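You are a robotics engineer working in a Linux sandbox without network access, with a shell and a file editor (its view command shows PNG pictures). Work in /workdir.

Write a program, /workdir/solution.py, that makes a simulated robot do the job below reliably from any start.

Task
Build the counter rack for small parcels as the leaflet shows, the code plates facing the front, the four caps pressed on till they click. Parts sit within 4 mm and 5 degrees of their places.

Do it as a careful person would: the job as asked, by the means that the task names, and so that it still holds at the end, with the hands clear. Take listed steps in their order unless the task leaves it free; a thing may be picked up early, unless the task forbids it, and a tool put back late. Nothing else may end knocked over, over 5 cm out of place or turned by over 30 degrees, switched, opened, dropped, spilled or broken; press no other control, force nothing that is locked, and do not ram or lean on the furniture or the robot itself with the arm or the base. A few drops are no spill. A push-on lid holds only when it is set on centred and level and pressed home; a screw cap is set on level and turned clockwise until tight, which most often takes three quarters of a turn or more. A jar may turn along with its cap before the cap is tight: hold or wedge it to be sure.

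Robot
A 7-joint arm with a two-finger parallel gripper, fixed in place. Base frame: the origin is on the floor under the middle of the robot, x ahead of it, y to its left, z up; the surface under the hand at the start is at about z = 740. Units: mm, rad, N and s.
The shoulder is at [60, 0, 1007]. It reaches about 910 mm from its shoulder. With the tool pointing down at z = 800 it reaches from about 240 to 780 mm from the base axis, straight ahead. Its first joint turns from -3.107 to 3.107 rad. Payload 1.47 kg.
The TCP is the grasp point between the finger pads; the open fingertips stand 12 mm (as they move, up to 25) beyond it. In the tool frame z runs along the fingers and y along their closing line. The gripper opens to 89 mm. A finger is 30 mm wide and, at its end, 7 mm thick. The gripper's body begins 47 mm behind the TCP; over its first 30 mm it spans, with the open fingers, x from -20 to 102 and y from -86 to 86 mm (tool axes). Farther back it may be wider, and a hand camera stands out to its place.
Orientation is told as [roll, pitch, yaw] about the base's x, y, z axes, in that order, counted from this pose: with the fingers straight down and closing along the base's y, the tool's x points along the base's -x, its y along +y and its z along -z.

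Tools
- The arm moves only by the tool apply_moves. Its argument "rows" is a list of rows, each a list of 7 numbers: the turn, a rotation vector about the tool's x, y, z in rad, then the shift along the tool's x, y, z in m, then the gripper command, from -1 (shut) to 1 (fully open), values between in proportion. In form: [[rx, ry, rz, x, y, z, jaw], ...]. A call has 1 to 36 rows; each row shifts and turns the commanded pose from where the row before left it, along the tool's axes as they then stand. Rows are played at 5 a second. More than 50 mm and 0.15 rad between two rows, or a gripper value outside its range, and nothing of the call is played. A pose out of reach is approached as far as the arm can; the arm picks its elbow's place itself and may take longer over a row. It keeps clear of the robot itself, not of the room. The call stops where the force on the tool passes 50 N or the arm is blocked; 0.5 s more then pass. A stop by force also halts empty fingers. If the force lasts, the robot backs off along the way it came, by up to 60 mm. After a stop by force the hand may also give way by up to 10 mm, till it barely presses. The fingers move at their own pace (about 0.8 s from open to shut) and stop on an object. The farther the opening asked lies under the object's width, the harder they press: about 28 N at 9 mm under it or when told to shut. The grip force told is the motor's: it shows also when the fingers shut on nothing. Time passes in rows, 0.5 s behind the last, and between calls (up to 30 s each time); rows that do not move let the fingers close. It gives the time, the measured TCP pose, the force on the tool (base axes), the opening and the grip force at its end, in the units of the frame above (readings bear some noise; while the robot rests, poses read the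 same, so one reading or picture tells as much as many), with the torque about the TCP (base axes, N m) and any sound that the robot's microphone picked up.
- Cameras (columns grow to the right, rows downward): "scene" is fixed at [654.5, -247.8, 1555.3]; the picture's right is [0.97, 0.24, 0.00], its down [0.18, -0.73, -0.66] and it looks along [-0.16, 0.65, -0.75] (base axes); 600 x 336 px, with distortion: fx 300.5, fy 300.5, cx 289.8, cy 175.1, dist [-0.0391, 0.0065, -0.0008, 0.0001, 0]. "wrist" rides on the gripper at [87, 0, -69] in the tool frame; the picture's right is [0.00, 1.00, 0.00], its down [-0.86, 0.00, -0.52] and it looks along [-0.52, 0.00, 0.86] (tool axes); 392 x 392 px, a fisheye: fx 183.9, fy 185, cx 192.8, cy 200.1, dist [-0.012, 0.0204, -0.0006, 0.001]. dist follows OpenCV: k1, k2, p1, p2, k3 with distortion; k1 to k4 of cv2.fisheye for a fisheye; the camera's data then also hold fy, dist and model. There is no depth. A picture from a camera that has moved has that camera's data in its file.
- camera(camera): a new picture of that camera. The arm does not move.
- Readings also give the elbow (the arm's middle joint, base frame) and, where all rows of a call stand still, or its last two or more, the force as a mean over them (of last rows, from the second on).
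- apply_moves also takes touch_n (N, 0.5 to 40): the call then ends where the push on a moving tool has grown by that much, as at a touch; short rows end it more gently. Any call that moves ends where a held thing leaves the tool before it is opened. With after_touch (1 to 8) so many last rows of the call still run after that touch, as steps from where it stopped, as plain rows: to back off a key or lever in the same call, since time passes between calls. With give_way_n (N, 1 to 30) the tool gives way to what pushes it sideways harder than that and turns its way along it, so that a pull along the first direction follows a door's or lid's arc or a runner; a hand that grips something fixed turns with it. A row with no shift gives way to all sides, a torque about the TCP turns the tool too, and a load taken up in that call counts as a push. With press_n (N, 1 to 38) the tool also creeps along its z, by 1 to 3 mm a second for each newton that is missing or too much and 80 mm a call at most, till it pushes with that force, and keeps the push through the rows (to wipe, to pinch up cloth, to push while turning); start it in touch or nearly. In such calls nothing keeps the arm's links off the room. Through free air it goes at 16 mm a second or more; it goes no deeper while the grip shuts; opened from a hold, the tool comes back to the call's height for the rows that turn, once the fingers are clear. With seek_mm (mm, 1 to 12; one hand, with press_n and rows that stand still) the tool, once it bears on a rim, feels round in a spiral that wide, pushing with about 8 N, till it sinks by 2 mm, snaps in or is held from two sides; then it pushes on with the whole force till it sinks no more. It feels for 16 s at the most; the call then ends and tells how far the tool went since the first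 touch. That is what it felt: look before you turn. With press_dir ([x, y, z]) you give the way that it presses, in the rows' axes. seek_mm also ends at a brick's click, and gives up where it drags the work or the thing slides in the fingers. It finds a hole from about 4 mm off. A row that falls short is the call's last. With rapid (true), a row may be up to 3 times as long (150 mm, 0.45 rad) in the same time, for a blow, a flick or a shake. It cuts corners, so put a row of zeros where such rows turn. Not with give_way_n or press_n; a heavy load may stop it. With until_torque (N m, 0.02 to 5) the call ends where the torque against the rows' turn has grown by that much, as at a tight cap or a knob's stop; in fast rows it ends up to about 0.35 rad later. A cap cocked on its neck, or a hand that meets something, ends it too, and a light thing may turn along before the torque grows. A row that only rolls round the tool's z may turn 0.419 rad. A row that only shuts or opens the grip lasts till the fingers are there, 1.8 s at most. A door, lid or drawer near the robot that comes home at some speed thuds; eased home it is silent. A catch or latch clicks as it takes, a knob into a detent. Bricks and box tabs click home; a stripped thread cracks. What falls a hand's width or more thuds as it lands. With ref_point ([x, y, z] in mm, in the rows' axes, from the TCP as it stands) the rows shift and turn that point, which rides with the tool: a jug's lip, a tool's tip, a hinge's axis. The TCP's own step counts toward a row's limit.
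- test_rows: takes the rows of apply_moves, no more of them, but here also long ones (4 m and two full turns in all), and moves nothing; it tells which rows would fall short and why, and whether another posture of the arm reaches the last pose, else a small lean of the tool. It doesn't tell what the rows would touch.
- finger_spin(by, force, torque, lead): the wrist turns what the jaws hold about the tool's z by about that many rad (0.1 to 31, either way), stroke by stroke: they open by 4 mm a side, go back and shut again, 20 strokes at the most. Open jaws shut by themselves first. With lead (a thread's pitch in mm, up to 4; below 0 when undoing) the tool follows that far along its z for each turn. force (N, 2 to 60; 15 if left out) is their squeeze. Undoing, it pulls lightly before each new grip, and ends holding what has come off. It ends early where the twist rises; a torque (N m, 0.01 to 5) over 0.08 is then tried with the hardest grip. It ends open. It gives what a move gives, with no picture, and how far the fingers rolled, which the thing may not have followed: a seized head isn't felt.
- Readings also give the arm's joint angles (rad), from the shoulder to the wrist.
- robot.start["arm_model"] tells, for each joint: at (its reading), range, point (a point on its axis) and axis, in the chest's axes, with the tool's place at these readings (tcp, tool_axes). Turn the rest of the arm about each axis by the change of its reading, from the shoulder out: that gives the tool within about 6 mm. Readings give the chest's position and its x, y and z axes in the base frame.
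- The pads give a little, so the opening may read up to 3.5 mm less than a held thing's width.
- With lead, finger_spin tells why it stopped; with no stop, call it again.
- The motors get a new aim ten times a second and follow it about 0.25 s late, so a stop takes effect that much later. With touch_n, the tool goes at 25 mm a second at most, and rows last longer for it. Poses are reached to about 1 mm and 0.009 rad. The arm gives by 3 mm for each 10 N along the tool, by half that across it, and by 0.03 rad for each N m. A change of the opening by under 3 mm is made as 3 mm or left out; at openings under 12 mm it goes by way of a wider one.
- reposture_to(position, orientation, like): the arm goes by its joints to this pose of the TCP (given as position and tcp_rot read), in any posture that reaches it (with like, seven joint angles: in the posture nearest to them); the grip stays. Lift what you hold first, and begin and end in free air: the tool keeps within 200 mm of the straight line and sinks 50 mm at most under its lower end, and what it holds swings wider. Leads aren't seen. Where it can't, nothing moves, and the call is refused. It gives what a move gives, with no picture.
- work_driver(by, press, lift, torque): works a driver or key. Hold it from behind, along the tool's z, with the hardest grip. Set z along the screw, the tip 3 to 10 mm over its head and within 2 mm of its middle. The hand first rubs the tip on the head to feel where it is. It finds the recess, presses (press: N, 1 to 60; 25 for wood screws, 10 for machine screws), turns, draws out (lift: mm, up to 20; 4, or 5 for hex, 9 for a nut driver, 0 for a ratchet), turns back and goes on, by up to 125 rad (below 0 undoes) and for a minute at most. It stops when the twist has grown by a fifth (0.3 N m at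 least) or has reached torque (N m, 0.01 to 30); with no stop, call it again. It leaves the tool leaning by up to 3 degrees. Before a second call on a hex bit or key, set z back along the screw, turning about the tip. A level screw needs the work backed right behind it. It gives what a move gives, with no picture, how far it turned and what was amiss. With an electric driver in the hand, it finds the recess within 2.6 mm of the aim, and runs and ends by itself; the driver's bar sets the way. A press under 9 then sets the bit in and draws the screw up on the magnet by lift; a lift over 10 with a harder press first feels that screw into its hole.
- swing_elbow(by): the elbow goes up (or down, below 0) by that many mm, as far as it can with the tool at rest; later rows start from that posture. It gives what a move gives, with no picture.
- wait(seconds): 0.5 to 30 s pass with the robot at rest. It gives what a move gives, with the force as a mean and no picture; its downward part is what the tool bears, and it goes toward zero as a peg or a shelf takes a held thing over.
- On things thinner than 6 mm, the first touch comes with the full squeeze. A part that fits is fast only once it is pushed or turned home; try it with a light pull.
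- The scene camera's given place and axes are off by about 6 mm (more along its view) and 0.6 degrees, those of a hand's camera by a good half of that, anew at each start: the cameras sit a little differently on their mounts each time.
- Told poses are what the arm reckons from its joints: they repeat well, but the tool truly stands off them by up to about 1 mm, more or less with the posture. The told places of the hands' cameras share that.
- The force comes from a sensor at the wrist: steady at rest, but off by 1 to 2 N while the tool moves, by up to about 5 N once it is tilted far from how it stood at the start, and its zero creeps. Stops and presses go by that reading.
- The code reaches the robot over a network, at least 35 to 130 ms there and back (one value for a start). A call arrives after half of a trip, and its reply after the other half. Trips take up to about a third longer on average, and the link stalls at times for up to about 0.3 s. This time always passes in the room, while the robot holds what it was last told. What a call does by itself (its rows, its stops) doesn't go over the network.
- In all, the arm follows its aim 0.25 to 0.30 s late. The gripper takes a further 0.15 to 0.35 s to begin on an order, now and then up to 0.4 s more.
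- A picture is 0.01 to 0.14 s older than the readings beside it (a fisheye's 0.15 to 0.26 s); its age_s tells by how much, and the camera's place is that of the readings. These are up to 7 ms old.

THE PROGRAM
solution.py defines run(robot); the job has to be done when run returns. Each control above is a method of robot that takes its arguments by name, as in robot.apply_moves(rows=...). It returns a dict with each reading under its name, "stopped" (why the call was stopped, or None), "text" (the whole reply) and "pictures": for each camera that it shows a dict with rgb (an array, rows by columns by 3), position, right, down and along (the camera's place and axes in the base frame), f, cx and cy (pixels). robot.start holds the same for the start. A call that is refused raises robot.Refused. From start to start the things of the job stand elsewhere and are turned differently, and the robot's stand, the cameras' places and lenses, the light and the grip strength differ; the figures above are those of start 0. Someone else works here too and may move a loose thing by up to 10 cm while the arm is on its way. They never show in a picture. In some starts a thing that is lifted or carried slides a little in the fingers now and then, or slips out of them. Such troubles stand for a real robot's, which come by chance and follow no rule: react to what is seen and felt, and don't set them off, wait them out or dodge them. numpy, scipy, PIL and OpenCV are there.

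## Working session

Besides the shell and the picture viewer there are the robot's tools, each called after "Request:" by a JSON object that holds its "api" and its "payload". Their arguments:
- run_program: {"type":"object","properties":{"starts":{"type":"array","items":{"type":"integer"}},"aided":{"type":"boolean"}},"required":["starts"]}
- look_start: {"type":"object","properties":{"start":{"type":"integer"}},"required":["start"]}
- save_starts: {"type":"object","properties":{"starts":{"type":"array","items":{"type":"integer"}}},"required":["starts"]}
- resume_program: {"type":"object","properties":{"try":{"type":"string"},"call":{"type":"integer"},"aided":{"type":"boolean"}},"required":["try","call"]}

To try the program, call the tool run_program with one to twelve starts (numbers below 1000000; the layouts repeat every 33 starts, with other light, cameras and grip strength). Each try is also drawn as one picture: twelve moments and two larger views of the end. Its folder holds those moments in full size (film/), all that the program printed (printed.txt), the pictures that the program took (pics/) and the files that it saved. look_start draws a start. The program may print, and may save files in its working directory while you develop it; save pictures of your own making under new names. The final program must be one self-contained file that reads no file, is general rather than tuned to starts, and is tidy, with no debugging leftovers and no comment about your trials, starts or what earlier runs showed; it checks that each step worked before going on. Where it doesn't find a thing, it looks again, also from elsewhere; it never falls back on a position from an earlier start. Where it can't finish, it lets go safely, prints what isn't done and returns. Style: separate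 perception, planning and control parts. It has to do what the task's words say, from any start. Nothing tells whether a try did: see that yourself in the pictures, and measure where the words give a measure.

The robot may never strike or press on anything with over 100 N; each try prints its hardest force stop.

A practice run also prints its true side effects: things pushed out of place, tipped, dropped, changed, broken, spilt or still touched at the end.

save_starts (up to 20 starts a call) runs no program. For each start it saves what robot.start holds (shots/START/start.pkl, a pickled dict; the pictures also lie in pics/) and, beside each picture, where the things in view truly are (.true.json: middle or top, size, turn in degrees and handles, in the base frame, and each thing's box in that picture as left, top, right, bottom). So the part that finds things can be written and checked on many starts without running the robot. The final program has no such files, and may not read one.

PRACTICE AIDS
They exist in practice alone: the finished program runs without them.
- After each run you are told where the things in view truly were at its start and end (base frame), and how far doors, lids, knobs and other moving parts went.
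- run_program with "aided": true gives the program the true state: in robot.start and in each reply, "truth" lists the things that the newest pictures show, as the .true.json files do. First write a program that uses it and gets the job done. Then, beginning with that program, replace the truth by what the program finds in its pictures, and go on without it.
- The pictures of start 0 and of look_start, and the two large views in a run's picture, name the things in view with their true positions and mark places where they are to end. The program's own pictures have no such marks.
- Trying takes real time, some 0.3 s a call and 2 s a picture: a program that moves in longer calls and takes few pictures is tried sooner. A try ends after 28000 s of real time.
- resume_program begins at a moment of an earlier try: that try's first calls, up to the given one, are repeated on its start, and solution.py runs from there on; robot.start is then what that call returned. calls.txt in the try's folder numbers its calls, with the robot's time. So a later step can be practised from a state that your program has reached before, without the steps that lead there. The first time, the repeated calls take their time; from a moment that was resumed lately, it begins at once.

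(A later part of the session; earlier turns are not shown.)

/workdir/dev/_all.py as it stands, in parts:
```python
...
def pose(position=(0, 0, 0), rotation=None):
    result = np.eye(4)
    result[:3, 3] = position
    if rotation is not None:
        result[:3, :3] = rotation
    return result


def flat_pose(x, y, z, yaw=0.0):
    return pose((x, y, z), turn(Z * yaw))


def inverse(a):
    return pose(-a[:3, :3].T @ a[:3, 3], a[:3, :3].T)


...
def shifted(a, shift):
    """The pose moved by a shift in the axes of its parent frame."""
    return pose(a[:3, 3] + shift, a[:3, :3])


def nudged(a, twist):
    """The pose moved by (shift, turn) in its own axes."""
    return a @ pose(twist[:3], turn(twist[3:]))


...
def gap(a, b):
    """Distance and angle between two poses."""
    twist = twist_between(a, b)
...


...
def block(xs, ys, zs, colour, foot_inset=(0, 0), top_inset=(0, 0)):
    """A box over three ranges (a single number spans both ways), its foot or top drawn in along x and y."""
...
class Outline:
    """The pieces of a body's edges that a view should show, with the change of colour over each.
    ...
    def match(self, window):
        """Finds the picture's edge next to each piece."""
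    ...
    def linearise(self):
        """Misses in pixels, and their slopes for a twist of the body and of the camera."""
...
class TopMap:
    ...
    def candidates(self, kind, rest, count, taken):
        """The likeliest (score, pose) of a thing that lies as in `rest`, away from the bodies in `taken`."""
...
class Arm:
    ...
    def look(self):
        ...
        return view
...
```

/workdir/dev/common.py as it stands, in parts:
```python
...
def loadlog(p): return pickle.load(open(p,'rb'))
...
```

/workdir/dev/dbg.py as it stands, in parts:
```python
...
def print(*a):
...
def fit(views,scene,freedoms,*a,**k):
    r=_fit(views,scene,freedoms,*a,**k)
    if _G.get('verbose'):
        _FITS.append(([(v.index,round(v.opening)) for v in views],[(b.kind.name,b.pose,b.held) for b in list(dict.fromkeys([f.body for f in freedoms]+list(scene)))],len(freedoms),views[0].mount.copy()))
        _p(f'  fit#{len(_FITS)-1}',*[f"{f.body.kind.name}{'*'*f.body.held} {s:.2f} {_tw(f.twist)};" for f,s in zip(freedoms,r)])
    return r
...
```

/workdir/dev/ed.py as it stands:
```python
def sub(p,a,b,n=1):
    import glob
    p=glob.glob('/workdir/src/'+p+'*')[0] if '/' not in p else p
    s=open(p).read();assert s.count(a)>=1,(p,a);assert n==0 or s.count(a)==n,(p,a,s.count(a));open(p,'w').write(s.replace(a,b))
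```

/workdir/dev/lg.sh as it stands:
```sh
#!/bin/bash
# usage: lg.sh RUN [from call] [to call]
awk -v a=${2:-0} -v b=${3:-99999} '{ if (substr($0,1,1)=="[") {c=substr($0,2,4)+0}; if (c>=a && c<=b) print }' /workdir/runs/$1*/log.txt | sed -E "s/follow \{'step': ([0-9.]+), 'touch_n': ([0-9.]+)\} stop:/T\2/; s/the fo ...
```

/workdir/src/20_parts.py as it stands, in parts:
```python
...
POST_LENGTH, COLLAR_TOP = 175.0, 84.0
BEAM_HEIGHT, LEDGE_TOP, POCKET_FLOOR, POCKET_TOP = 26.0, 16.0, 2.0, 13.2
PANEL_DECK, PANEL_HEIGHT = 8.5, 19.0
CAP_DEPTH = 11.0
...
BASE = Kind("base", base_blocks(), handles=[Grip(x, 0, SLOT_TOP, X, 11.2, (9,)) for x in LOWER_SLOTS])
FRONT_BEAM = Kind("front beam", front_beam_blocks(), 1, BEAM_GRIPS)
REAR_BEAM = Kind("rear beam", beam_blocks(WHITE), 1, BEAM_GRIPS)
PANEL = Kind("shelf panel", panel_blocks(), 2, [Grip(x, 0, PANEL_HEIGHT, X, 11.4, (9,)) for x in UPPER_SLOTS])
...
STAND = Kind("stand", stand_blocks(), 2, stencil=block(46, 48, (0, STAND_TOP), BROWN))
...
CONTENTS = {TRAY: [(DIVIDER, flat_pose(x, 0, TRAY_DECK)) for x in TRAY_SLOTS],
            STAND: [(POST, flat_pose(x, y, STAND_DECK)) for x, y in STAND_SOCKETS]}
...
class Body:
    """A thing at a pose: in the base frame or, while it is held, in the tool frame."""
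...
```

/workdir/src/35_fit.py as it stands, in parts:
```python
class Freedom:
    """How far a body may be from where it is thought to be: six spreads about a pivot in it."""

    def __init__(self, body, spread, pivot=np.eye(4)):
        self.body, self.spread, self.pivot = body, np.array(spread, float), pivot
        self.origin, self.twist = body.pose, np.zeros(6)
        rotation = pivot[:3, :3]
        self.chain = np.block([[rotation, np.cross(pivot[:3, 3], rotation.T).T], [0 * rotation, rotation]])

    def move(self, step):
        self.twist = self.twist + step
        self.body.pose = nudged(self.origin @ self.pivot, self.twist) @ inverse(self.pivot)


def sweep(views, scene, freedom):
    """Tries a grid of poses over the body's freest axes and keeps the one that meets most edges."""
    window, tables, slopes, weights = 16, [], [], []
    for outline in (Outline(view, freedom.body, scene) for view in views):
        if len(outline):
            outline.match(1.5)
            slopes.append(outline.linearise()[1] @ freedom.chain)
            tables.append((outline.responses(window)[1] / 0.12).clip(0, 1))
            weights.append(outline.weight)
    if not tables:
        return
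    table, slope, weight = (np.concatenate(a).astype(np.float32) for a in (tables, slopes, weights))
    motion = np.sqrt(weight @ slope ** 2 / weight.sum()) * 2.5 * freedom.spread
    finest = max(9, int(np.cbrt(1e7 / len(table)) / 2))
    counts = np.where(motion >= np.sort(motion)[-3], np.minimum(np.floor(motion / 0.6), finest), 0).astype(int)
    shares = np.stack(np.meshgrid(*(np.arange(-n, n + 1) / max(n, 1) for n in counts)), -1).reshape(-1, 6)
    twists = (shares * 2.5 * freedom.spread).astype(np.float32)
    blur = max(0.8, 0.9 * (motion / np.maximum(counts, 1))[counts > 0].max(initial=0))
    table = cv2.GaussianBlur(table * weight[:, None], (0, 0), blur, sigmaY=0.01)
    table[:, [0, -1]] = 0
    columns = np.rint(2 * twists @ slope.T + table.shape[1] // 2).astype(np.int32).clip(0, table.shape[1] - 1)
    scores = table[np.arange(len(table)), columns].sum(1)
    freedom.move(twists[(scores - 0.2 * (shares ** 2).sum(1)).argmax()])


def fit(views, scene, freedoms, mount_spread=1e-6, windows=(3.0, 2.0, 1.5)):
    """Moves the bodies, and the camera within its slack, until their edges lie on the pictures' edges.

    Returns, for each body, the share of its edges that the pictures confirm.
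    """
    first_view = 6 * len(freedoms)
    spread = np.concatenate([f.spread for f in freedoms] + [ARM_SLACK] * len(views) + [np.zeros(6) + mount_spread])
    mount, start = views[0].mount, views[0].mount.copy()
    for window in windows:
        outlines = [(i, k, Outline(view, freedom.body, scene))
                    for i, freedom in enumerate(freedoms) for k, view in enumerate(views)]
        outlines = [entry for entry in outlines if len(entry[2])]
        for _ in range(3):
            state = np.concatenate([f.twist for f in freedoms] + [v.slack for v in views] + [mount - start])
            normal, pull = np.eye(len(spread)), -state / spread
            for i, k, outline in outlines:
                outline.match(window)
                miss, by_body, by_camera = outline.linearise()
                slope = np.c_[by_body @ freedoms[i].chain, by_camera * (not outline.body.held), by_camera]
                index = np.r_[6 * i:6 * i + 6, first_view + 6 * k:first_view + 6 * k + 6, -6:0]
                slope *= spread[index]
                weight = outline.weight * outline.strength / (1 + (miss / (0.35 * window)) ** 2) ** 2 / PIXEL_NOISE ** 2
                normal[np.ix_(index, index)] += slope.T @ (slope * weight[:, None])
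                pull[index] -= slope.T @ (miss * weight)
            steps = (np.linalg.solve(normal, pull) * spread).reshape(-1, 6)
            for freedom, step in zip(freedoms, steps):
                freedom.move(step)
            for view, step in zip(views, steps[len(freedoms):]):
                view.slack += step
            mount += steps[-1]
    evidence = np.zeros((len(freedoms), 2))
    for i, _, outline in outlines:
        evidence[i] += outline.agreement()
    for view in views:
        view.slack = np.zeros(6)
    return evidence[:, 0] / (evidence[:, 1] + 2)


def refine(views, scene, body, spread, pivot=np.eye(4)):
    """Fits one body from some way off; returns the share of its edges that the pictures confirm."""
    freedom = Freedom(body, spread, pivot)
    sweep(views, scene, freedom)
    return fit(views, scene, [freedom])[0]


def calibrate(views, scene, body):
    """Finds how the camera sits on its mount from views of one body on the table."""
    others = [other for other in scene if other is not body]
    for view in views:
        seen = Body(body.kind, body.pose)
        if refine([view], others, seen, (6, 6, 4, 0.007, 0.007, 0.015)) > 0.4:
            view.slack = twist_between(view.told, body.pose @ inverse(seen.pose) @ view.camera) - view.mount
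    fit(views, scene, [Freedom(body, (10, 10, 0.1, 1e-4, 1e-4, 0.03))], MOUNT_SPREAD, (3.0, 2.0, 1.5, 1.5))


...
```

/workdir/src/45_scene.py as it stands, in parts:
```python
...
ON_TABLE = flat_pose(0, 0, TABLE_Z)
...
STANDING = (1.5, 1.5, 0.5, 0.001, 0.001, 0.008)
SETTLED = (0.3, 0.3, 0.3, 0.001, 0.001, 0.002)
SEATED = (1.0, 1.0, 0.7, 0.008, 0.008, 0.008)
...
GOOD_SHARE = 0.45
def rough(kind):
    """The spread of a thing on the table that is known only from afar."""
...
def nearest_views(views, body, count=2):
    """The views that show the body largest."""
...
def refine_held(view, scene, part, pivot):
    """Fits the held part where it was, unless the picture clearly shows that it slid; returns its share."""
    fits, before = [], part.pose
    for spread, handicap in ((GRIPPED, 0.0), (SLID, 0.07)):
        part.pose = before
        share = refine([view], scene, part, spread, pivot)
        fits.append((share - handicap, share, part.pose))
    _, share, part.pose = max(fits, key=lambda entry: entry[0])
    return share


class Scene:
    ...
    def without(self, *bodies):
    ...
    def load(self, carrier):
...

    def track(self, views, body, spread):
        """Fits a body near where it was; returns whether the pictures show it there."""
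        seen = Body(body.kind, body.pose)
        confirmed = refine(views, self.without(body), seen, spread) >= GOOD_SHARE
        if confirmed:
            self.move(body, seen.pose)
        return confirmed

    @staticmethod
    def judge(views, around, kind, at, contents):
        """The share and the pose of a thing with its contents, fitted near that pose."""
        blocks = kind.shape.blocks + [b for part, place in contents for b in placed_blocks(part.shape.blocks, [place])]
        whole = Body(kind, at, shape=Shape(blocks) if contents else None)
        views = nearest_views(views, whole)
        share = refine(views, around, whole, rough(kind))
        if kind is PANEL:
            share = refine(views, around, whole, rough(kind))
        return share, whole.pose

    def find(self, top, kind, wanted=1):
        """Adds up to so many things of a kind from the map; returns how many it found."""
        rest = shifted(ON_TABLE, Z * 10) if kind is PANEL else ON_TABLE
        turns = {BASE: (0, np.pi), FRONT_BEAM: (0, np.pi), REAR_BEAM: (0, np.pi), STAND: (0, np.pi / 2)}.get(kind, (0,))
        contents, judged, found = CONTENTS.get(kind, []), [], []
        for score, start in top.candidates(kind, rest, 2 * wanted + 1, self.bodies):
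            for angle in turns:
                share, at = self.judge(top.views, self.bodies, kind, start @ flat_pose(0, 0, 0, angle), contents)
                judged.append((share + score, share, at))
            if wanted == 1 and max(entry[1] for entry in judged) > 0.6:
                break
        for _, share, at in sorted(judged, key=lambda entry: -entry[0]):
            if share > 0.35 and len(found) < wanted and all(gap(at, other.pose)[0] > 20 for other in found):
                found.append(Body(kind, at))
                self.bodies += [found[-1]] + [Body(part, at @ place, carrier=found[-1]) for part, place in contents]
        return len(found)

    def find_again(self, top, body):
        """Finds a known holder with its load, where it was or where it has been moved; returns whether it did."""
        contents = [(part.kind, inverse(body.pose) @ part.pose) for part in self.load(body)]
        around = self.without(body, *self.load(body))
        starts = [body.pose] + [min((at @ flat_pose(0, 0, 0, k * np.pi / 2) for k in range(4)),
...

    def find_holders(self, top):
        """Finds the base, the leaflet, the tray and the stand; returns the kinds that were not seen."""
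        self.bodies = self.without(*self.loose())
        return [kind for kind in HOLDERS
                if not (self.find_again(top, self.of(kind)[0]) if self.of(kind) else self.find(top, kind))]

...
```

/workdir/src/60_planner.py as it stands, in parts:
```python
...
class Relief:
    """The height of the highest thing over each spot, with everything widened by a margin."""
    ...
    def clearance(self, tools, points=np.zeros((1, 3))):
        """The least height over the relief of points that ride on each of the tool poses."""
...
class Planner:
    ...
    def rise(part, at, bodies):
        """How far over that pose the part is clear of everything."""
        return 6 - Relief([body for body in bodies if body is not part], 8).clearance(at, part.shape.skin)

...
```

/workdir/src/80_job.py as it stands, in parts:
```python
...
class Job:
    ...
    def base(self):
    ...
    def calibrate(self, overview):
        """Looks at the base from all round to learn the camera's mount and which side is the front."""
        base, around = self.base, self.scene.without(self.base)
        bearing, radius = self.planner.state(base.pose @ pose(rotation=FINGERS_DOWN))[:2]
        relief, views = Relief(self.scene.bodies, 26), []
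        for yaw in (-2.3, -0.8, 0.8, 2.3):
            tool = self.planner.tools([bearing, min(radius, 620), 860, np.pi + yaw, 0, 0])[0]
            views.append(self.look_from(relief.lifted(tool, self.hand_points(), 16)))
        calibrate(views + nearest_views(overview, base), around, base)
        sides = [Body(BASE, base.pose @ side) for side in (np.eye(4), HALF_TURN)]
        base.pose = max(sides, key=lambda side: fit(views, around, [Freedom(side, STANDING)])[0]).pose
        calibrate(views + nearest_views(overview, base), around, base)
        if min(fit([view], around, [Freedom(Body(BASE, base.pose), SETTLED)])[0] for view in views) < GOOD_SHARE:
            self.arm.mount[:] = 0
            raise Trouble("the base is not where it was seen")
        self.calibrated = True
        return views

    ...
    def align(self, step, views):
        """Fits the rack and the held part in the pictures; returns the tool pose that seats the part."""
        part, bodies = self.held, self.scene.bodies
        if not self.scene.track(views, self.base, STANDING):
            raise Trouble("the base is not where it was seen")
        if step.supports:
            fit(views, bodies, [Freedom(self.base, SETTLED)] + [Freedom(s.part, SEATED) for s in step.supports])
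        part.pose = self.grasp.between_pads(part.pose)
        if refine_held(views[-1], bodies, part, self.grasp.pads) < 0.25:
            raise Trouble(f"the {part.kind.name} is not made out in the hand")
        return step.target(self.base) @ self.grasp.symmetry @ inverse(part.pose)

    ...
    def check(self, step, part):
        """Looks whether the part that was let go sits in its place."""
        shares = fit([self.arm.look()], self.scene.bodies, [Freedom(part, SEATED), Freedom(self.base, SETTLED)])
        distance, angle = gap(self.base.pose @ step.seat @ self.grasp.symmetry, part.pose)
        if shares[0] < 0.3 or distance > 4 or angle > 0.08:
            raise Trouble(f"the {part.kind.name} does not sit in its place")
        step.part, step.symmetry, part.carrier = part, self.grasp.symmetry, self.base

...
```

```bash
cd /workdir && dev/lg.sh 016 | grep -v "fit#\|T5\|T3\|T12" | head -70; dev/lg.sh 016 140 270 | grep "fit#\|T3\|T12"
```

```text
[ 22 66] mount (2.3 -1.9 -1.7 | -0.2 0 -0.1) offset [ 0. -1.1 -0. ]
[ 22 66] SURVEY base 471,410,762 -48/0; leaflet 653,563,873 -35/0; tray 658,191,747 -45/0; stand 343,604,754 135/0; green c 567,175,763 -45/0; purple 
[ 28 81] TOOK green code plate tilt 0 depth 17 open 26 w 3.9 F [-0.2 -0.3 -0.2] q [ 0.8 -1.7]
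[ 34 90] LOWER green code plate True height 0.6 z in base 16.6 q [ 0.8 -1.1] 
[ 37 94] SEATED green code plate (-0.1 0.5 0.9 | 0.1 0.1 -0.1)
[ 43 106] TOOK divider tilt 0 depth 22 open 25 w 2.7 F [ 0.1 0.1 -0.2] q [ 0.4 -0.1]
[ 49 115] LOWER divider True height 0.3 z in base 16.3 q [0.5 0.4] 
[ 52 119] SEATED divider (0.2 0.2 0.5 | 0.2 0 -0.1)
[ 58 130] TOOK divider tilt 0 depth 22 open 25 w 2.7 F [0. 0. 0.] q [ 0.4 -0.2]
[ 64 139] LOWER divider True height 0.2 z in base 16.2 q [0.5 0.3] 
[ 67 143] SEATED divider (0 0.8 0.5 | 0.1 0 -0.2)
[ 73 154] TOOK divider tilt 0 depth 22 open 25 w 2.7 F [ 0. -0.1 -0.3] q [ 0.4 -0.3]
[ 79 163] LOWER divider True height 0.3 z in base 16.3 q [0.4 0.2] 
[ 82 167] SEATED divider (0.2 0.5 0.7 | -0.1 0 0.3)
[ 88 179] TOOK post tilt 0 depth 34 open 38 w 16.0 F [-0.1 -0.1 -0.8] q [0.3 2. ]
[ 94 188] LOWER post True height 1.7 z in base 17.7 q [0.3 1.9] 
[ 97 192] SEATED post (0.5 0.3 1.9 | 0.1 -0.1 0)
[103 202] TOOK post tilt 0 depth 34 open 38 w 16.0 F [-0.3 0. -1. ] q [0.3 2.1]
[109 212] LOWER post True height 1.8 z in base 17.8 q [0.2 1.9] 
[112 216] SEATED post (0.3 0.5 2.1 | 0 -0.2 0)
[118 228] TOOK post tilt 10 depth 34 open 38 w 16.0 F [-0.2 0.1 -0.5] q [0.4 0.5]
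[124 239] LOWER post True height 1.6 z in base 17.6 q [ 0.3 -0.2] 
[127 243] SEATED post (0.2 0.8 1.6 | 0.2 0.2 -0.1)
[133 255] TOOK post tilt 10 depth 34 open 38 w 16.0 F [-0.2 -0.1 -0.3] q [0.4 0.5]
[139 267] LOWER post True height 1.6 z in base 17.6 q [ 0.3 -0.1] 
[142 271] SEATED post (0.9 0.5 1.6 | 0 0 0.1)
[148 283] TOOK rear beam tilt 0 depth 8.5 open 34 w 12.1 F [ 0. 0. -0.8] q [0.3 1.6]
[154 301] LOWER rear beam True height 0.4 z in base 102.4 q [ 0.4 -1.4] 
[157 305] SEATED rear beam (-0.5 -0.9 1.7 | -0.1 -0.1 -0.1)
[163 318] TOOK front beam tilt 0 depth 8.5 open 34 w 12.1 F [ 0. -0.4 -0.7] q [0.4 1.6]
[169 332] LOWER front beam True height -0.3 z in base 101.4 q [0.4 1.7] 
[172 336] SEATED front beam (0.1 -0.3 1.2 | -0.1 0.1 0.1)
[178 351] TOOK shelf panel tilt 0 depth 9 open 33 w 11.3 F [-0.5 -2.8 7.6] q [ 0.6 -0.7]
[182 362] T4 None left (-0.5 0.1 0.3 | 0.1 0 0.1) F [-0.2 -0.1 -1.5] w 11.3 
[185 367] LOWER shelf panel True height 0 z in base 117.1 q [0.3 0.1] 
[188 371] SEATED shelf panel (0.6 0.4 1.0 | 0.2 0 -0.1)
[194 383] TOOK purple code plate tilt 0 depth 10 open 26 w 3.9 F [-0.4 -0.2 -0.2] q [ 0.4 -2. ]
[198 391] T4 None left (0.5 0.1 0 | 0.3 0 -0.2) F [-0.1 -0.1 0. ] w 3.9 
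[201 396] LOWER purple code plate True height 0.9 z in base 104.2 q [ 0.7 -1.4] 
[204 399] SEATED purple code plate (0.2 0.9 2.3 | 0.1 -0.1 -0.3)
[210 412] TOOK divider tilt 0 depth 22 open 25 w 2.7 F [-0.1 -0.2 0. ] q [ 0.3 -0.4]
[216 423] LOWER divider True height 0.3 z in base 125.5 q [0.4 0.2] 
[219 427] SEATED divider (0 0.5 1.1 | 0 -0.1 -0.3)
[225 440] TOOK divider tilt 10 depth 22 open 25 w 2.7 F [-0.3 -0.3 0. ] q [ 0.2 -0.5]
[231 452] LOWER divider True height 0.1 z in base 125.3 q [0.3 0.1] 
[234 455] SEATED divider (-0.1 1.0 0.9 | -0.1 0 -0.4)
[240 468] TOOK wire back tilt 40 depth 19 open 30 w 8.2 F [-0.4 -0.6 0.8] q [0.4 0.8]
[242 474] TROUBLE the base is not where it was seen
PRINT wire back: the base is not where it was seen
[253 493] mount (2.3 -1.9 -1.7 | -0.2 0 -0.1) offset [-0.1 -0.9 0. ]
[253 493] SURVEY base 470,410,761 -48/0; leaflet 652,563,873 -34/0; tray 657,190,747 -45/0; stand 343,604,754 135/0; green c 415,360,775 -48/0; purple
[255 512] TROUBLE the base is not where it was seen
PRINT wire back: the base is not where it was seen
[266 530] mount (2.3 -1.9 -1.7 | -0.2 0 -0.1) offset [-0.1 -0.9 -0.1]
[266 530] SURVEY base 470,410,761 -47/0; leaflet 652,563,872 -34/0; tray 656,191,747 -45/0; stand 343,605,753 135/0; green c 416,360,775 -48/0; purple
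[269 550] TROUBLE the base is not where it was seen
PRINT wire back: the base is not where it was seen
[280 567] mount (2.3 -1.9 -1.7 | -0.2 0 -0.1) offset [-0.1 -0.8 -0.1]
[280 567] SURVEY base 470,410,761 -48/0; leaflet 652,563,873 -34/0; tray 656,190,747 -45/0; stand 343,605,753 135/0; green c 416,361,775 -48/0; purple
[283 586] TROUBLE the base is not where it was seen
PRINT wire back: the base is not where it was seen
[294 606] mount (2.3 -1.9 -1.7 | -0.2 0 -0.1) offset [-0.2 -0.8 -0.1]
[294 606] SURVEY base 470,410,761 -48/0; leaflet 652,563,873 -34/0; tray 657,190,747 -45/0; stand 343,604,753 135/0; green c 415,360,775 -48/0; purple
[296 623] TROUBLE the base is not where it was seen
PRINT wire back: the base is not where it was seen
[307 640] mount (2.3 -1.9 -1.7 | -0.2 0 -0.1) offset [-0.1 -1. -0.1]
[307 640] SURVEY base 470,410,761 -47/0; leaflet 652,564,873 -34/0; tray 657,191,747 -45/0; stand 343,605,753 135/0; green c 416,361,774 -48/0; purple
[310 659] TROUBLE the base is not where it was seen
PRINT wire back: the base is not where it was seen
PRINT Not done: wire back, cap, cap, cap, cap
[142 271] fit#63 post 0.66 (-0.2 0 0 | 0.3 -0.2 0); base 0.77 (-0.1 0.1 0 | 0 0 0.1);
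[144 276] fit#64 rear beam 0.91 (0.2 0.7 0 | 0 0 0);
[150 290] fit#65 base 0.78 (0.4 -1.0 -0.6 | 0 0 0);
[150 290] fit#66 base 0.78 (0 0 -0.2 | 0 0 0); post 0.70 (0.4 0.1 -0.1 | 0 -0.2 -0.1); post 0.48 (-0.1 -0.1 0 | 0 0 0);
[150 290] fit#67 rear beam* 0.66 (0.4 0 -0.5 | 0 0.1 0.2);
[150 290] fit#68 rear beam* 0.64 (1.4 -0.1 0.9 | 0 -0.8 0);
[152 293] fit#69 base 0.79 (0.2 -0.3 -0.5 | 0 0 0.1);
[152 293] fit#70 base 0.78 (0 0 -0.1 | 0 0 0); post 0.71 (0.2 -0.1 -0.3 | 0.1 -0.1 -0.1); post 0.53 (-0.1 0.1 0 | -0.1 0 0);
[152 293] fit#71 rear beam* 0.61 (0 0 -0.1 | 0 0 0.2);
[152 293] fit#72 rear beam* 0.65 (1.0 -0.2 1.6 | 0 -1.0 0);
[154 301] T3 row 26(-0.2 0.5 -7.4 | 0 0.1 0.1) F [-0.5 0.1 0.6] w 12.1 
[157 305] fit#73 rear beam 0.64 (0.1 0.2 -0.6 | -0.1 0 0); base 0.85 (0.2 0.1 0.1 | 0 0 0);
[159 312] fit#74 front beam 0.80 (0.1 1.1 0 | 0 0 -0.1);
[165 322] fit#75 base 0.64 (0.1 1.3 0.1 | 0 0 -0.1);
[165 322] fit#76 base 0.64 (0 0.1 0 | 0 0 0); post 0.34 (0 0 0 | 0 0 0); post 0.67 (0.2 0.3 -0.2 | -0.1 0.1 0);
[165 322] fit#77 front beam* 0.71 (0.3 0.1 0 | 0 -0.2 0.1);
[165 322] fit#78 front beam* 0.72 (0.4 0.1 0.2 | 0 -0.3 0.1);
[167 324] fit#79 base 0.63 (0 0 0.3 | 0 0 0);
[167 324] fit#80 base 0.63 (0 0 0.1 | 0 0 0); post 0.23 (0 0 0 | 0 0 0); post 0.65 (0 0.2 -0.2 | 0.1 0 0);
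[167 324] fit#81 front beam* 0.70 (-0.1 0.1 -0.3 | 0.1 0.1 0.1);
[167 324] fit#82 front beam* 0.69 (-0.2 0.1 -0.4 | 0.1 0.2 0.1);
[169 332] T3 row 27(0.1 -0.5 -6.7 | -0.1 0.1 0) F [-0.2 -0.3 0.9] w 12.1 
[172 336] fit#83 front beam 0.75 (-0.3 -0.3 -0.2 | 0 0.2 0.1); base 0.75 (0.2 0 0.1 | 0 0 0);
[174 344] fit#84 shelf panel 0.76 (0.1 0.5 0.3 | 0 -0.1 -0.1);
[180 357] fit#85 base 0.64 (-0.8 -0.8 0.1 | 0 0 -0.1);
[180 357] fit#86 base 0.64 (0 0 0 | 0 0 0); front beam 00 (0 0 0 | 0 0 0); rear beam 0.81 (-0.7 0.2 -0.3 | -0.4 0.1 0.3);
[180 357] fit#87 shelf panel* 0.76 (0.1 0 0 | 0 -0.1 0.1);
[180 357] fit#88 shelf panel* 0.76 (0.1 0 0 | 0 -0.2 0.1);
[183 362] fit#89 base 0.67 (0 0.1 0.1 | 0 0 0.1);
[183 362] fit#90 base 0.67 (0 0 0 | 0 0 0); front beam 0.55 (0.4 0.3 0.1 | 0 0.1 0.1); rear beam 0.76 (-0.3 -0.3 0 | -0.5 -0.1 -0.1);
[183 362] fit#91 shelf panel* 0.73 (-0.1 -0.1 0 | -0.2 -0.1 0.1);
[183 362] fit#92 shelf panel* 0.73 (-0.1 -0.1 0 | -0.2 -0.1 0.1);
[185 367] T3 row 6:he force on the tool left (-0.1 -0.1 -7.0 | -0.1 0.1 0.2) F [-0.4 -0.4 -0.1] w 11.3 
[188 371] fit#93 shelf panel 0.85 (-0.3 0.1 -0.1 | 0.2 0.1 0); base 0.69 (0 0.1 0 | 0 0 0);
[190 376] fit#94 purple code plate 0.80 (0.6 -0.3 0 | 0.3 0.1 0);
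[196 388] fit#95 base 0.51 (0.5 0.4 0 | 0 0 -0.2);
[196 388] fit#96 base 0.50 (0 0 0 | 0 0 0); front beam 0.80 (-0.7 0.5 -0.1 | -0.3 0.3 -0.1);
[196 388] fit#97 purple code plate* 0.78 (0 0.1 0 | 0 0 0);
[196 388] fit#98 purple code plate* 0.80 (0.9 0.2 -1.4 | 0 0.3 0);
[199 391] fit#99 base 0.57 (0.3 0.1 -0.1 | 0 0 0);
[199 391] fit#100 base 0.56 (0 0 0 | 0 0 0); front beam 0.75 (-0.2 -0.1 0.1 | -0.2 0.1 0);
[199 391] fit#101 purple code plate* 0.70 (0.1 0.1 0 | 0 0 0);
[199 391] fit#102 purple code plate* 0.75 (1.2 0.1 -1.8 | 0 0.1 0);
[201 396] T3 row 6:he force on the tool left (0.1 -0.1 -7.9 | -0.1 -0.1 0.1) F [-0.2 -0.5 0.7] w 3.9 
[204 399] fit#103 purple code plate 0.63 (0.4 0.1 0.2 | 0 0 -0.3); base 0.53 (0 0 0 | 0 0 0);
[206 405] fit#104 divider 0.52 (-0.3 0 0 | 0.1 -0.1 0.1);
[212 417] fit#105 base 0.70 (-0.2 -0.5 0.2 | 0 0 0.3);
[212 417] fit#106 base 0.71 (0 0 0.1 | 0 0 0); shelf panel 0.81 (-0.4 0.1 0.1 | 0.2 0.1 0);
[212 417] fit#107 divider* 0.80 (-0.4 0.4 -0.5 | 0 0 0.2);
[212 417] fit#108 divider* 0.81 (-0.2 0.4 -0.9 | 0 -0.1 0.2);
[214 419] fit#109 base 0.76 (0.4 0 0.3 | 0 0 0.1);
[214 419] fit#110 base 0.77 (0 0 0.1 | 0 0 0); shelf panel 0.85 (-0.3 -0.1 -0.3 | -0.1 0 -0.1);
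[214 419] fit#111 divider* 0.79 (0.2 0.4 -0.3 | 0 0 0.2);
[214 419] fit#112 divider* 0.80 (0.3 0.4 -0.6 | 0 -0.1 0.2);
[216 423] T3 row 6:he force on the tool left (-0.3 0.4 -7.3 | -0.1 0 0.1) F [-0.3 -0.2 0.9] w 2.7 
[219 427] fit#113 divider 0.89 (-0.4 0.2 0.1 | 0.1 -0.1 0.1); base 0.79 (0 -0.1 0 | 0 0 0);
[221 432] fit#114 divider 0.78 (1.6 -0.6 0 | -0.1 0.4 0.1);
[227 445] fit#115 base 0.76 (-0.4 0.4 0.1 | 0 0 -0.1);
[227 445] fit#116 base 0.76 (0 0 0 | 0 0 0); shelf panel 0.76 (0.3 0.3 0.1 | -0.6 0 0.1);
[227 445] fit#117 divider* 0.84 (-0.1 0.3 -0.3 | 0 0 0.1);
[227 445] fit#118 divider* 0.84 (0.2 0.3 -0.7 | 0 0.3 0.2);
[229 447] fit#119 base 0.77 (-0.1 0.2 0.1 | 0 0 0);
[229 447] fit#120 base 0.77 (0 0 0 | 0 0 0); shelf panel 0.79 (0 0 -0.1 | -0.2 0 -0.1);
[229 447] fit#121 divider* 0.88 (0.1 0.3 -0.2 | 0 0 0.2);
[229 447] fit#122 divider* 0.88 (0.5 0.3 -0.6 | 0 0.4 0.2);
[231 452] T3 row 6:he force on the tool left (1.3 0 -7.0 | 0 -0.1 0.2) F [-0.7 -0.4 1. ] w 2.7 
[234 455] fit#123 divider 0.93 (-0.2 0.1 0.1 | 0 0 0); base 0.74 (0 -0.1 0 | 0 0 -0.1);
[236 461] fit#124 wire back 0.86 (1.2 0 0.1 | 0 0 0.2);
[242 474] fit#125 base 00 (0 0 0 | 0 0 0);
[255 512] fit#126 base 00 (0 0 0 | 0 0 0);
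[269 550] fit#127 base 00 (0 0 0 | 0 0 0);
```

View /workdir/runs/016_start0/film.png

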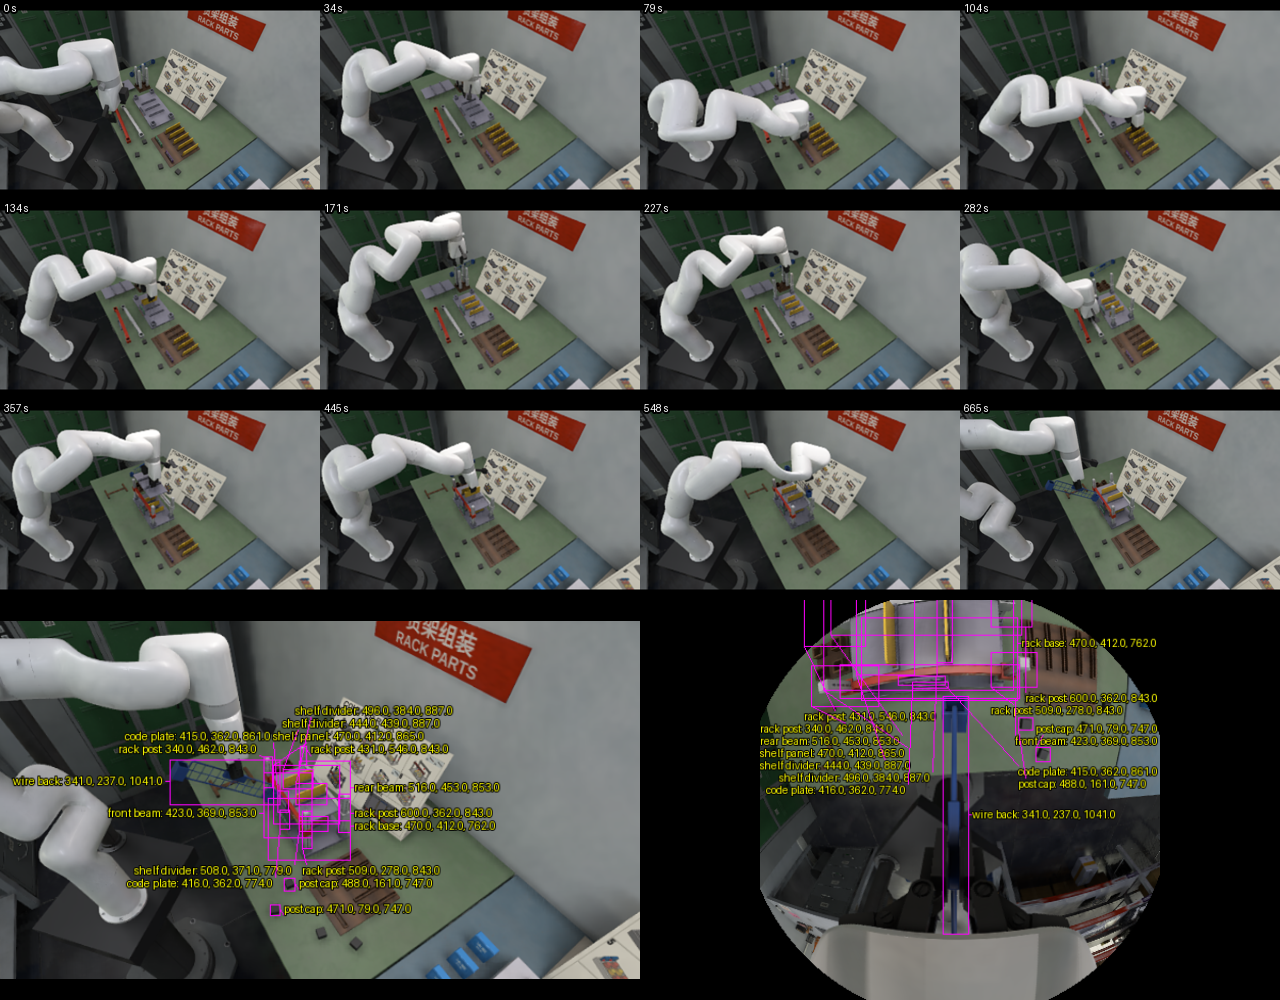

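```bash
cd /workdir && SC=2 COLS=3 CROP="(0,0,392,392)" python dev/show.py 016 124 125 85 && python - <<'E'
exec(open('/workdir/dev/common.py').read())
L=loadlog('/workdir/runs/016_start0/log.pkl')
for i in range(175,180):
    r=L[i][2];print(i,L[i][0],len(L[i][1].get('rows',[])),r['position'],r['force'],r.get('mean force'),r['ft_torque'],r['grip_width'],r['elbow'],r.get('heard'))
print(L[178][2]['text'][:600])
E
```

```text
175 apply_moves 3 [206.0, 550.8, 806.1] [-0.2, -0.2, 0.3] None [0.03, -0.04, 0.0] 34.3 [183.9, 167.0, 1220.3] None
176 apply_moves 5 [206.2, 551.8, 789.3] [-0.4, -0.2, 0.3] None [0.03, -0.06, 0.01] 34.3 [187.1, 173.0, 1213.1] None
177 apply_moves 5 [206.1, 551.8, 789.4] [-0.3, 0.1, 1.1] [-0.19, -0.2, 0.46] [-0.03, -0.15, -0.01] 11.3 [187.1, 173.0, 1213.1] None
178 apply_moves 2 [206.5, 552.8, 789.4] [-0.5, -2.8, 7.6] None [-0.17, -0.01, -0.04] 11.3 [187.1, 173.9, 1212.9] None
179 apply_moves 24 [476.4, 404.6, 979.2] [0.0, 0.0, -1.4] [-0.07, 0.0, -1.62] [-0.05, -0.05, 0.01] 11.3 [190.1, 91.1, 1258.9] None
clock: 351.1
position: [206.5, 552.8, 789.4]
tcp_rot: [0.002, 0.003, -0.787]
force: [-0.5, -2.8, 7.6]
ft_torque: [-0.17, -0.01, -0.04]
grip_width: 11.3
finger_force: 27.8
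joint angles: [0.801, 0.656, 0.586, 1.787, -0.468, 0.84, -0.744]
elbow: [187.1, 173.9, 1212.9]
joints allow a turn about the tool's z of: [4.363, -2.618]
chest position: [0.0, -0.3, 1006.9]
chest axes: [[1.0, 0.0, 0.0], [0.0, 1.0, 0.0002], [0.0, -0.0002, 1.0]]
```

View /workdir/dev/a.png

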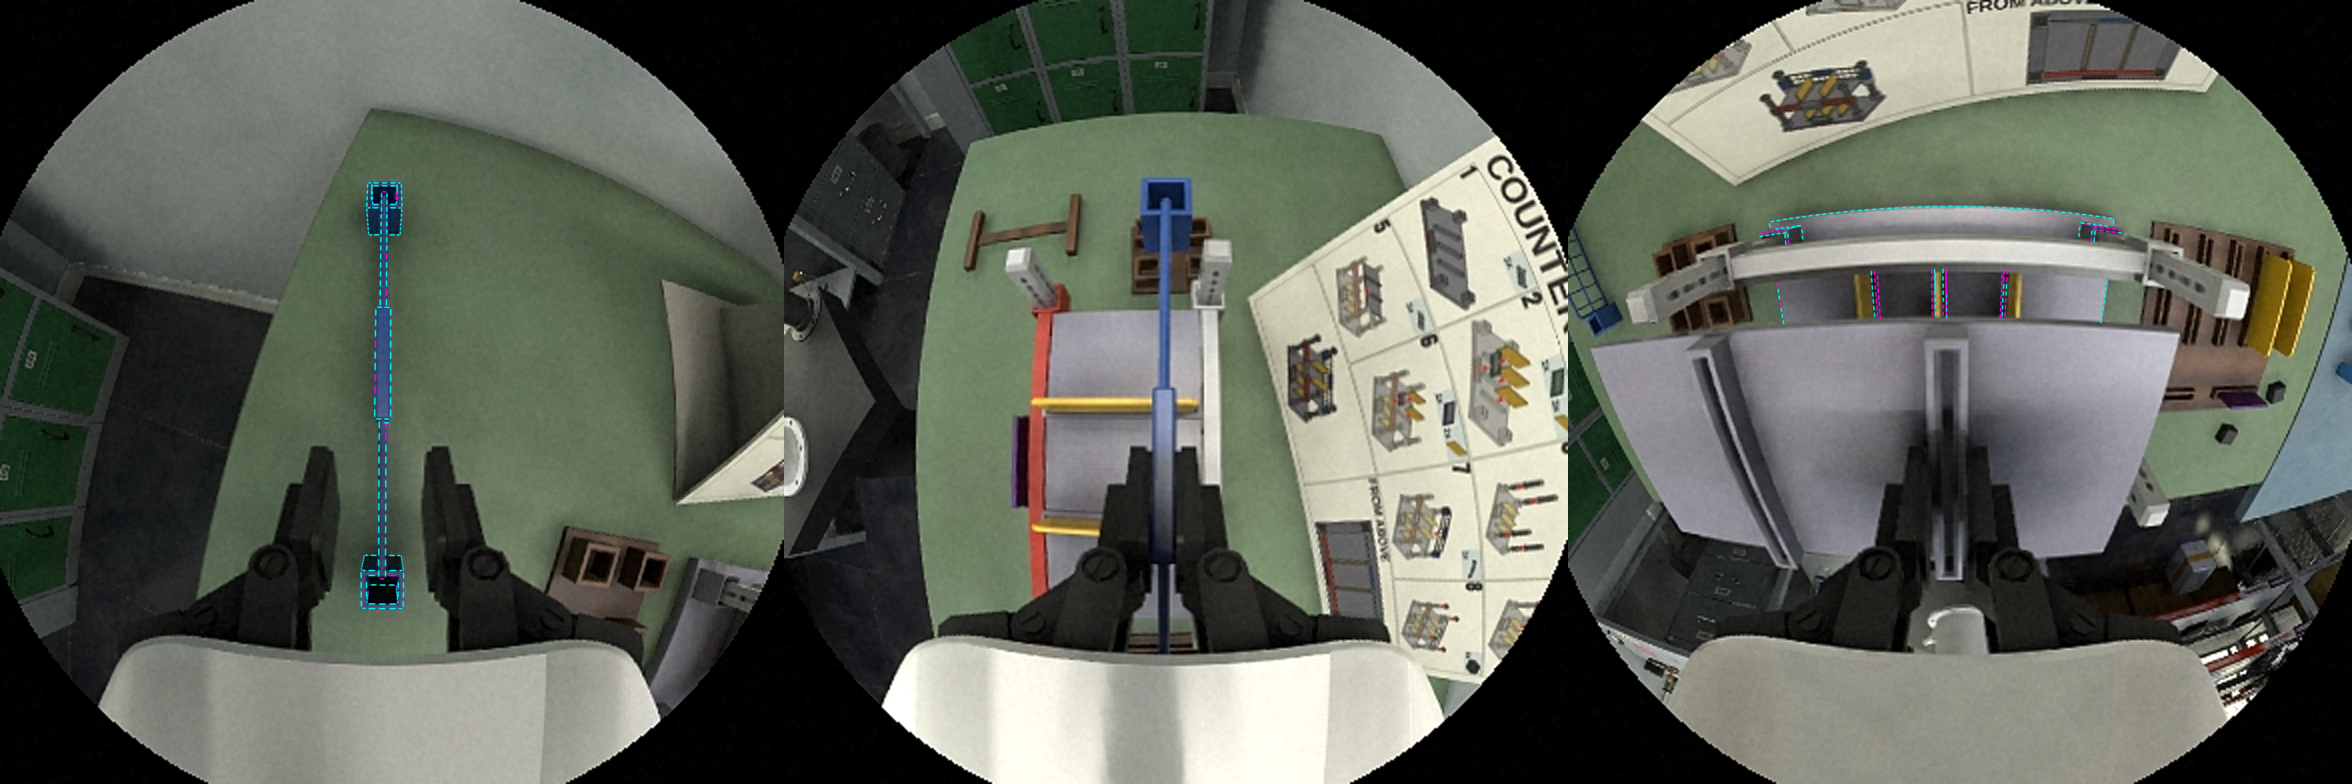

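```bash
cd /workdir && python - <<'E'
import sys;sys.path.insert(0,'/workdir/dev')
from ed import sub
s=open('src/35_fit.py').read()
a=s.index('class Freedom');b=s.index('def sweep')
s=s[:a]+'''class Freedom:
    """How far some bodies, as one, may be from where they are thought to be: six spreads about a pivot in the first."""

    def __init__(self, bodies, spread, pivot=np.eye(4)):
        self.bodies, self.spread = bodies, np.array(spread, float)
        self.frame, self.twist = bodies[0].pose @ pivot, np.zeros(6)
        self.pivots = {body: inverse(body.pose) @ self.frame for body in bodies}

    def chain(self, body):
        """The matrix that turns a twist at the pivot into a twist of that body."""
        rotation, position = self.pivots[body][:3, :3], self.pivots[body][:3, 3]
        return np.block([[rotation, np.cross(position, rotation.T).T], [0 * rotation, rotation]])

    def move(self, step):
        self.twist = self.twist + step
        for body, pivot in self.pivots.items():
            body.pose = nudged(self.frame, self.twist) @ inverse(pivot)

    def outlines(self, view, scene):
        scene = self.bodies + [body for body in scene if body not in self.pivots]
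        return [outline for outline in (Outline(view, body, scene) for body in self.bodies) if len(outline)]


'''+s[b:]
open('src/35_fit.py','w').write(s)
sub('35','''    for outline in (Outline(view, freedom.body, scene) for view in views):
        if len(outline):
            outline.match(1.5)
            slopes.append(outline.linearise()[1] @ freedom.chain)
''','''    for view in views:
        for outline in freedom.outlines(view, scene):
            outline.match(1.5)
            slopes.append(outline.linearise()[1] @ freedom.chain(outline.body))
''')
sub('35','''        outlines = [(i, k, Outline(view, freedom.body, scene))
                    for i, freedom in enumerate(freedoms) for k, view in enumerate(views)]
        outlines = [entry for entry in outlines if len(entry[2])]
''','''        outlines = [(i, k, outline) for i, freedom in enumerate(freedoms) for k, view in enumerate(views)
                    for outline in freedom.outlines(view, scene)]
''')
sub('35','freedoms[i].chain,','freedoms[i].chain(outline.body),')
sub('35','''def refine(views, scene, body, spread, pivot=np.eye(4)):
    """Fits one body from some way off; returns the share of its edges that the pictures confirm."""
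    freedom = Freedom(body, spread, pivot)''','''def refine(views, scene, bodies, spread, pivot=np.eye(4)):
    """Fits some bodies, as one, from some way off; returns the share of their edges that the pictures confirm."""
    freedom = Freedom(bodies, spread, pivot)''')
sub('35','others, seen,','others, [seen],')
sub('35','Freedom(body, (10','Freedom([body], (10')
sub('35','Returns, for each body, the share','Returns, for each freedom, the share')
sub('45','scene, part, spread, pivot)','scene, [part], spread, pivot)')
s=open('src/45_scene.py').read()
a=s.index('    def track');b=s.index('    def find_holders')
s=s[:a]+'''    def track(self, views, body, spread):
        """Fits a body with its load near where it was; returns whether the pictures show it there."""
        before = body.pose
        confirmed = refine(views, self.bodies, [body] + self.load(body), spread) >= GOOD_SHARE
        if not confirmed:
            self.move(body, before)
        return confirmed

    def judge(self, views, kind, at):
        """The share and the bodies of a thing, with what it comes with, fitted near that pose."""
        body = Body(kind, at)
        bodies = [body] + [Body(part, at @ place, carrier=body) for part, place in CONTENTS.get(kind, [])]
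        views = nearest_views(views, body)
        if kind is PANEL:
            refine(views, self.bodies, bodies, rough(kind))
        return refine(views, self.bodies, bodies, rough(kind)), bodies

    def find(self, top, kind, wanted=1):
        """Adds up to so many things of a kind from the map; returns how many it found."""
        rest = shifted(ON_TABLE, Z * 10) if kind is PANEL else ON_TABLE
        turns = {BASE: (0, np.pi), FRONT_BEAM: (0, np.pi), REAR_BEAM: (0, np.pi), STAND: (0, np.pi / 2)}.get(kind, (0,))
        judged, found = [], []
        for score, start in top.candidates(kind, rest, 2 * wanted + 1, self.bodies):
            for angle in turns:
                share, bodies = self.judge(top.views, kind, start @ flat_pose(0, 0, 0, angle))
                judged.append((share + score, share, bodies))
            if wanted == 1 and max(entry[1] for entry in judged) > 0.6:
                break
        for _, share, bodies in sorted(judged, key=lambda entry: -entry[0]):
            if share > 0.35 and len(found) < wanted and all(gap(bodies[0].pose, at)[0] > 20 for at in found):
                found.append(bodies[0].pose)
                self.bodies += bodies
        return len(found)

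    def find_again(self, top, body):
        """Finds a known holder with its load, where it was or where it has been moved; returns whether it did."""
        before = body.pose
        starts = [min((at @ flat_pose(0, 0, 0, k * np.pi / 2) for k in range(4)), key=lambda at: gap(at, before)[1])
                  for _, at in top.candidates(body.kind, ON_TABLE, 3, self.without(body, *self.load(body)))]
        for start in [before] + starts:
            self.move(body, start)
            if self.track(nearest_views(top.views, body), body, rough(body.kind)):
                return True
        self.move(body, before)
        return False

'''+s[b:]
open('src/45_scene.py','w').write(s)
sub('80','Freedom(side, STANDING)','Freedom([side], STANDING)')
sub('80','Freedom(Body(BASE, base.pose), SETTLED)','Freedom([Body(BASE, base.pose)], SETTLED)')
sub('80','[Freedom(self.base, SETTLED)] + [Freedom(s.part, SEATED) for s in step.supports]','[Freedom([support.part], SEATED) for support in step.supports]')
sub('80','''        shares = fit([self.arm.look()], self.scene.bodies, [Freedom(part, SEATED), Freedom(self.base, SETTLED)])
''','''        rack = Freedom([self.base] + self.scene.load(self.base), SETTLED)
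        shares = fit([self.arm.look()], self.scene.bodies, [Freedom([part], SEATED), rack])
''')
sub('60','''        return 6 - Relief([body for body in bodies if body is not part], 8).clearance(at, part.shape.skin)''','''        return max(14.0, 6 - Relief([body for body in bodies if body is not part], 8).clearance(at, part.shape.skin))''')
sub('20','26.0, 16.0, 2.0, 13.2','26.0, 16.0, 3.0, 13.2')
sub('20','PANEL_DECK, PANEL_HEIGHT = 8.5','PANEL_DECK, PANEL_HEIGHT = 8.2')
p='/workdir/dev/dbg.py'
sub(p,'[f.body for f in freedoms]','[b for f in freedoms for b in f.bodies]');sub(p,'len(freedoms),','sum(len(f.bodies) for f in freedoms),')
sub(p,"{f.body.kind.name}{'*'*f.body.held}","{f.bodies[0].kind.name}{'*'*f.bodies[0].held}")
E
python dev/res.py 016; python dev/res.py 016 234
```

```text
{37: 1, 52: 2, 67: 3, 82: 4, 97: 5, 112: 6, 127: 7, 142: 8, 157: 9, 172: 10, 188: 11, 204: 12, 219: 13, 234: 14}
```

Request:
{"api": "resume_program", "payload": {"try": "016_start0", "call": 234}}

```text
start 0: the program ran to its end; ended at 798 s after 156 calls; force stops 0; side effects: rack cap1 is still touched; picture: runs/017_start0/film.png
truly, at the start (base frame, mm): rack base middle [470.0, 412.0, 762.0], turned -47.0 degrees; rack post middle [343.0, 644.0, 833.0], turned -45.0 degrees; rack post middle [380.0, 607.0, 833.0], turned -45.0 degrees; rack post middle [303.0, 605.0, 833.0], turned -45.0 degrees; rack post middle [340.0, 568.0, 833.0], turned -45.0 degrees; front beam middle [316.0, 242.0, 753.0], turned -51.0 degrees; rear beam middle [371.0, 281.0, 753.0], turned -44.0 degrees; shelf panel middle [178.0, 525.0, 764.0], turned 45.0 degrees; wire back middle [282.0, 821.0, 766.0], turned 61.0 degrees; shelf divider middle [628.0, 277.0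, 768.0], turned -45.0 degrees; shelf divider middle [656.0, 249.0, 768.0], turned -45.0 degrees; shelf divider middle [684.0, 221.0, 768.0], turned -45.0 degrees; shelf divider middle [713.0, 192.0, 768.0], turned -45.0 degrees; shelf divider middle [741.0, 164.0, 768.0], turned -45.0 degrees; code plate middle [566.0, 176.0, 763.0], turned -45.0 degrees; code plate middle [640.0, 103.0, 763.0], turned -45.0 degrees
truly, at the end (base frame, mm): rack base middle [470.0, 412.0, 762.0], turned -47.0 degrees; rack post middle [600.0, 362.0, 843.0], turned -47.0 degrees; rack post middle [509.0, 278.0, 843.0], turned -47.0 degrees; rack post middle [431.0, 546.0, 843.0], turned -48.0 degrees; rack post middle [340.0, 462.0, 843.0], turned -47.0 degrees; front beam middle [423.0, 368.0, 853.0], turned -47.0 degrees; rear beam middle [516.0, 453.0, 853.0], turned 133.0 degrees; shelf panel middle [471.0, 411.0, 865.0], turned -47.0 degrees; wire back middle [516.0, 454.0, 892.0], turned 133.0 degrees; shelf divider middle [508.0, 371.0, 779.0], turned -47.0 degrees; shelf divider middle [445.0, 439.0, 887.0], turned -47.0 degrees; shelf divider middle [497.0, 384.0, 887.0], turned -47.0 degrees; code plate middle [416.0, 362.0, 774.0], turned -47.0 degrees; code plate middle [416.0, 362.0, 861.0], turned -47.0 degrees; post cap middle [340.0, 462.0, 928.0], turned -48.0 degrees; post cap middle [351.0, 246.0, 1060.0], turned -140.0 degrees
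seated 15 calls 157 cpu 115 troubles ['the cap does not sit in its place', 'the cap does not go into its place', 'the cap does not go into its place', 'the arm was stopped: fell short', 'the arm was stopped: fell short', 'the base is not where it was seen']
```

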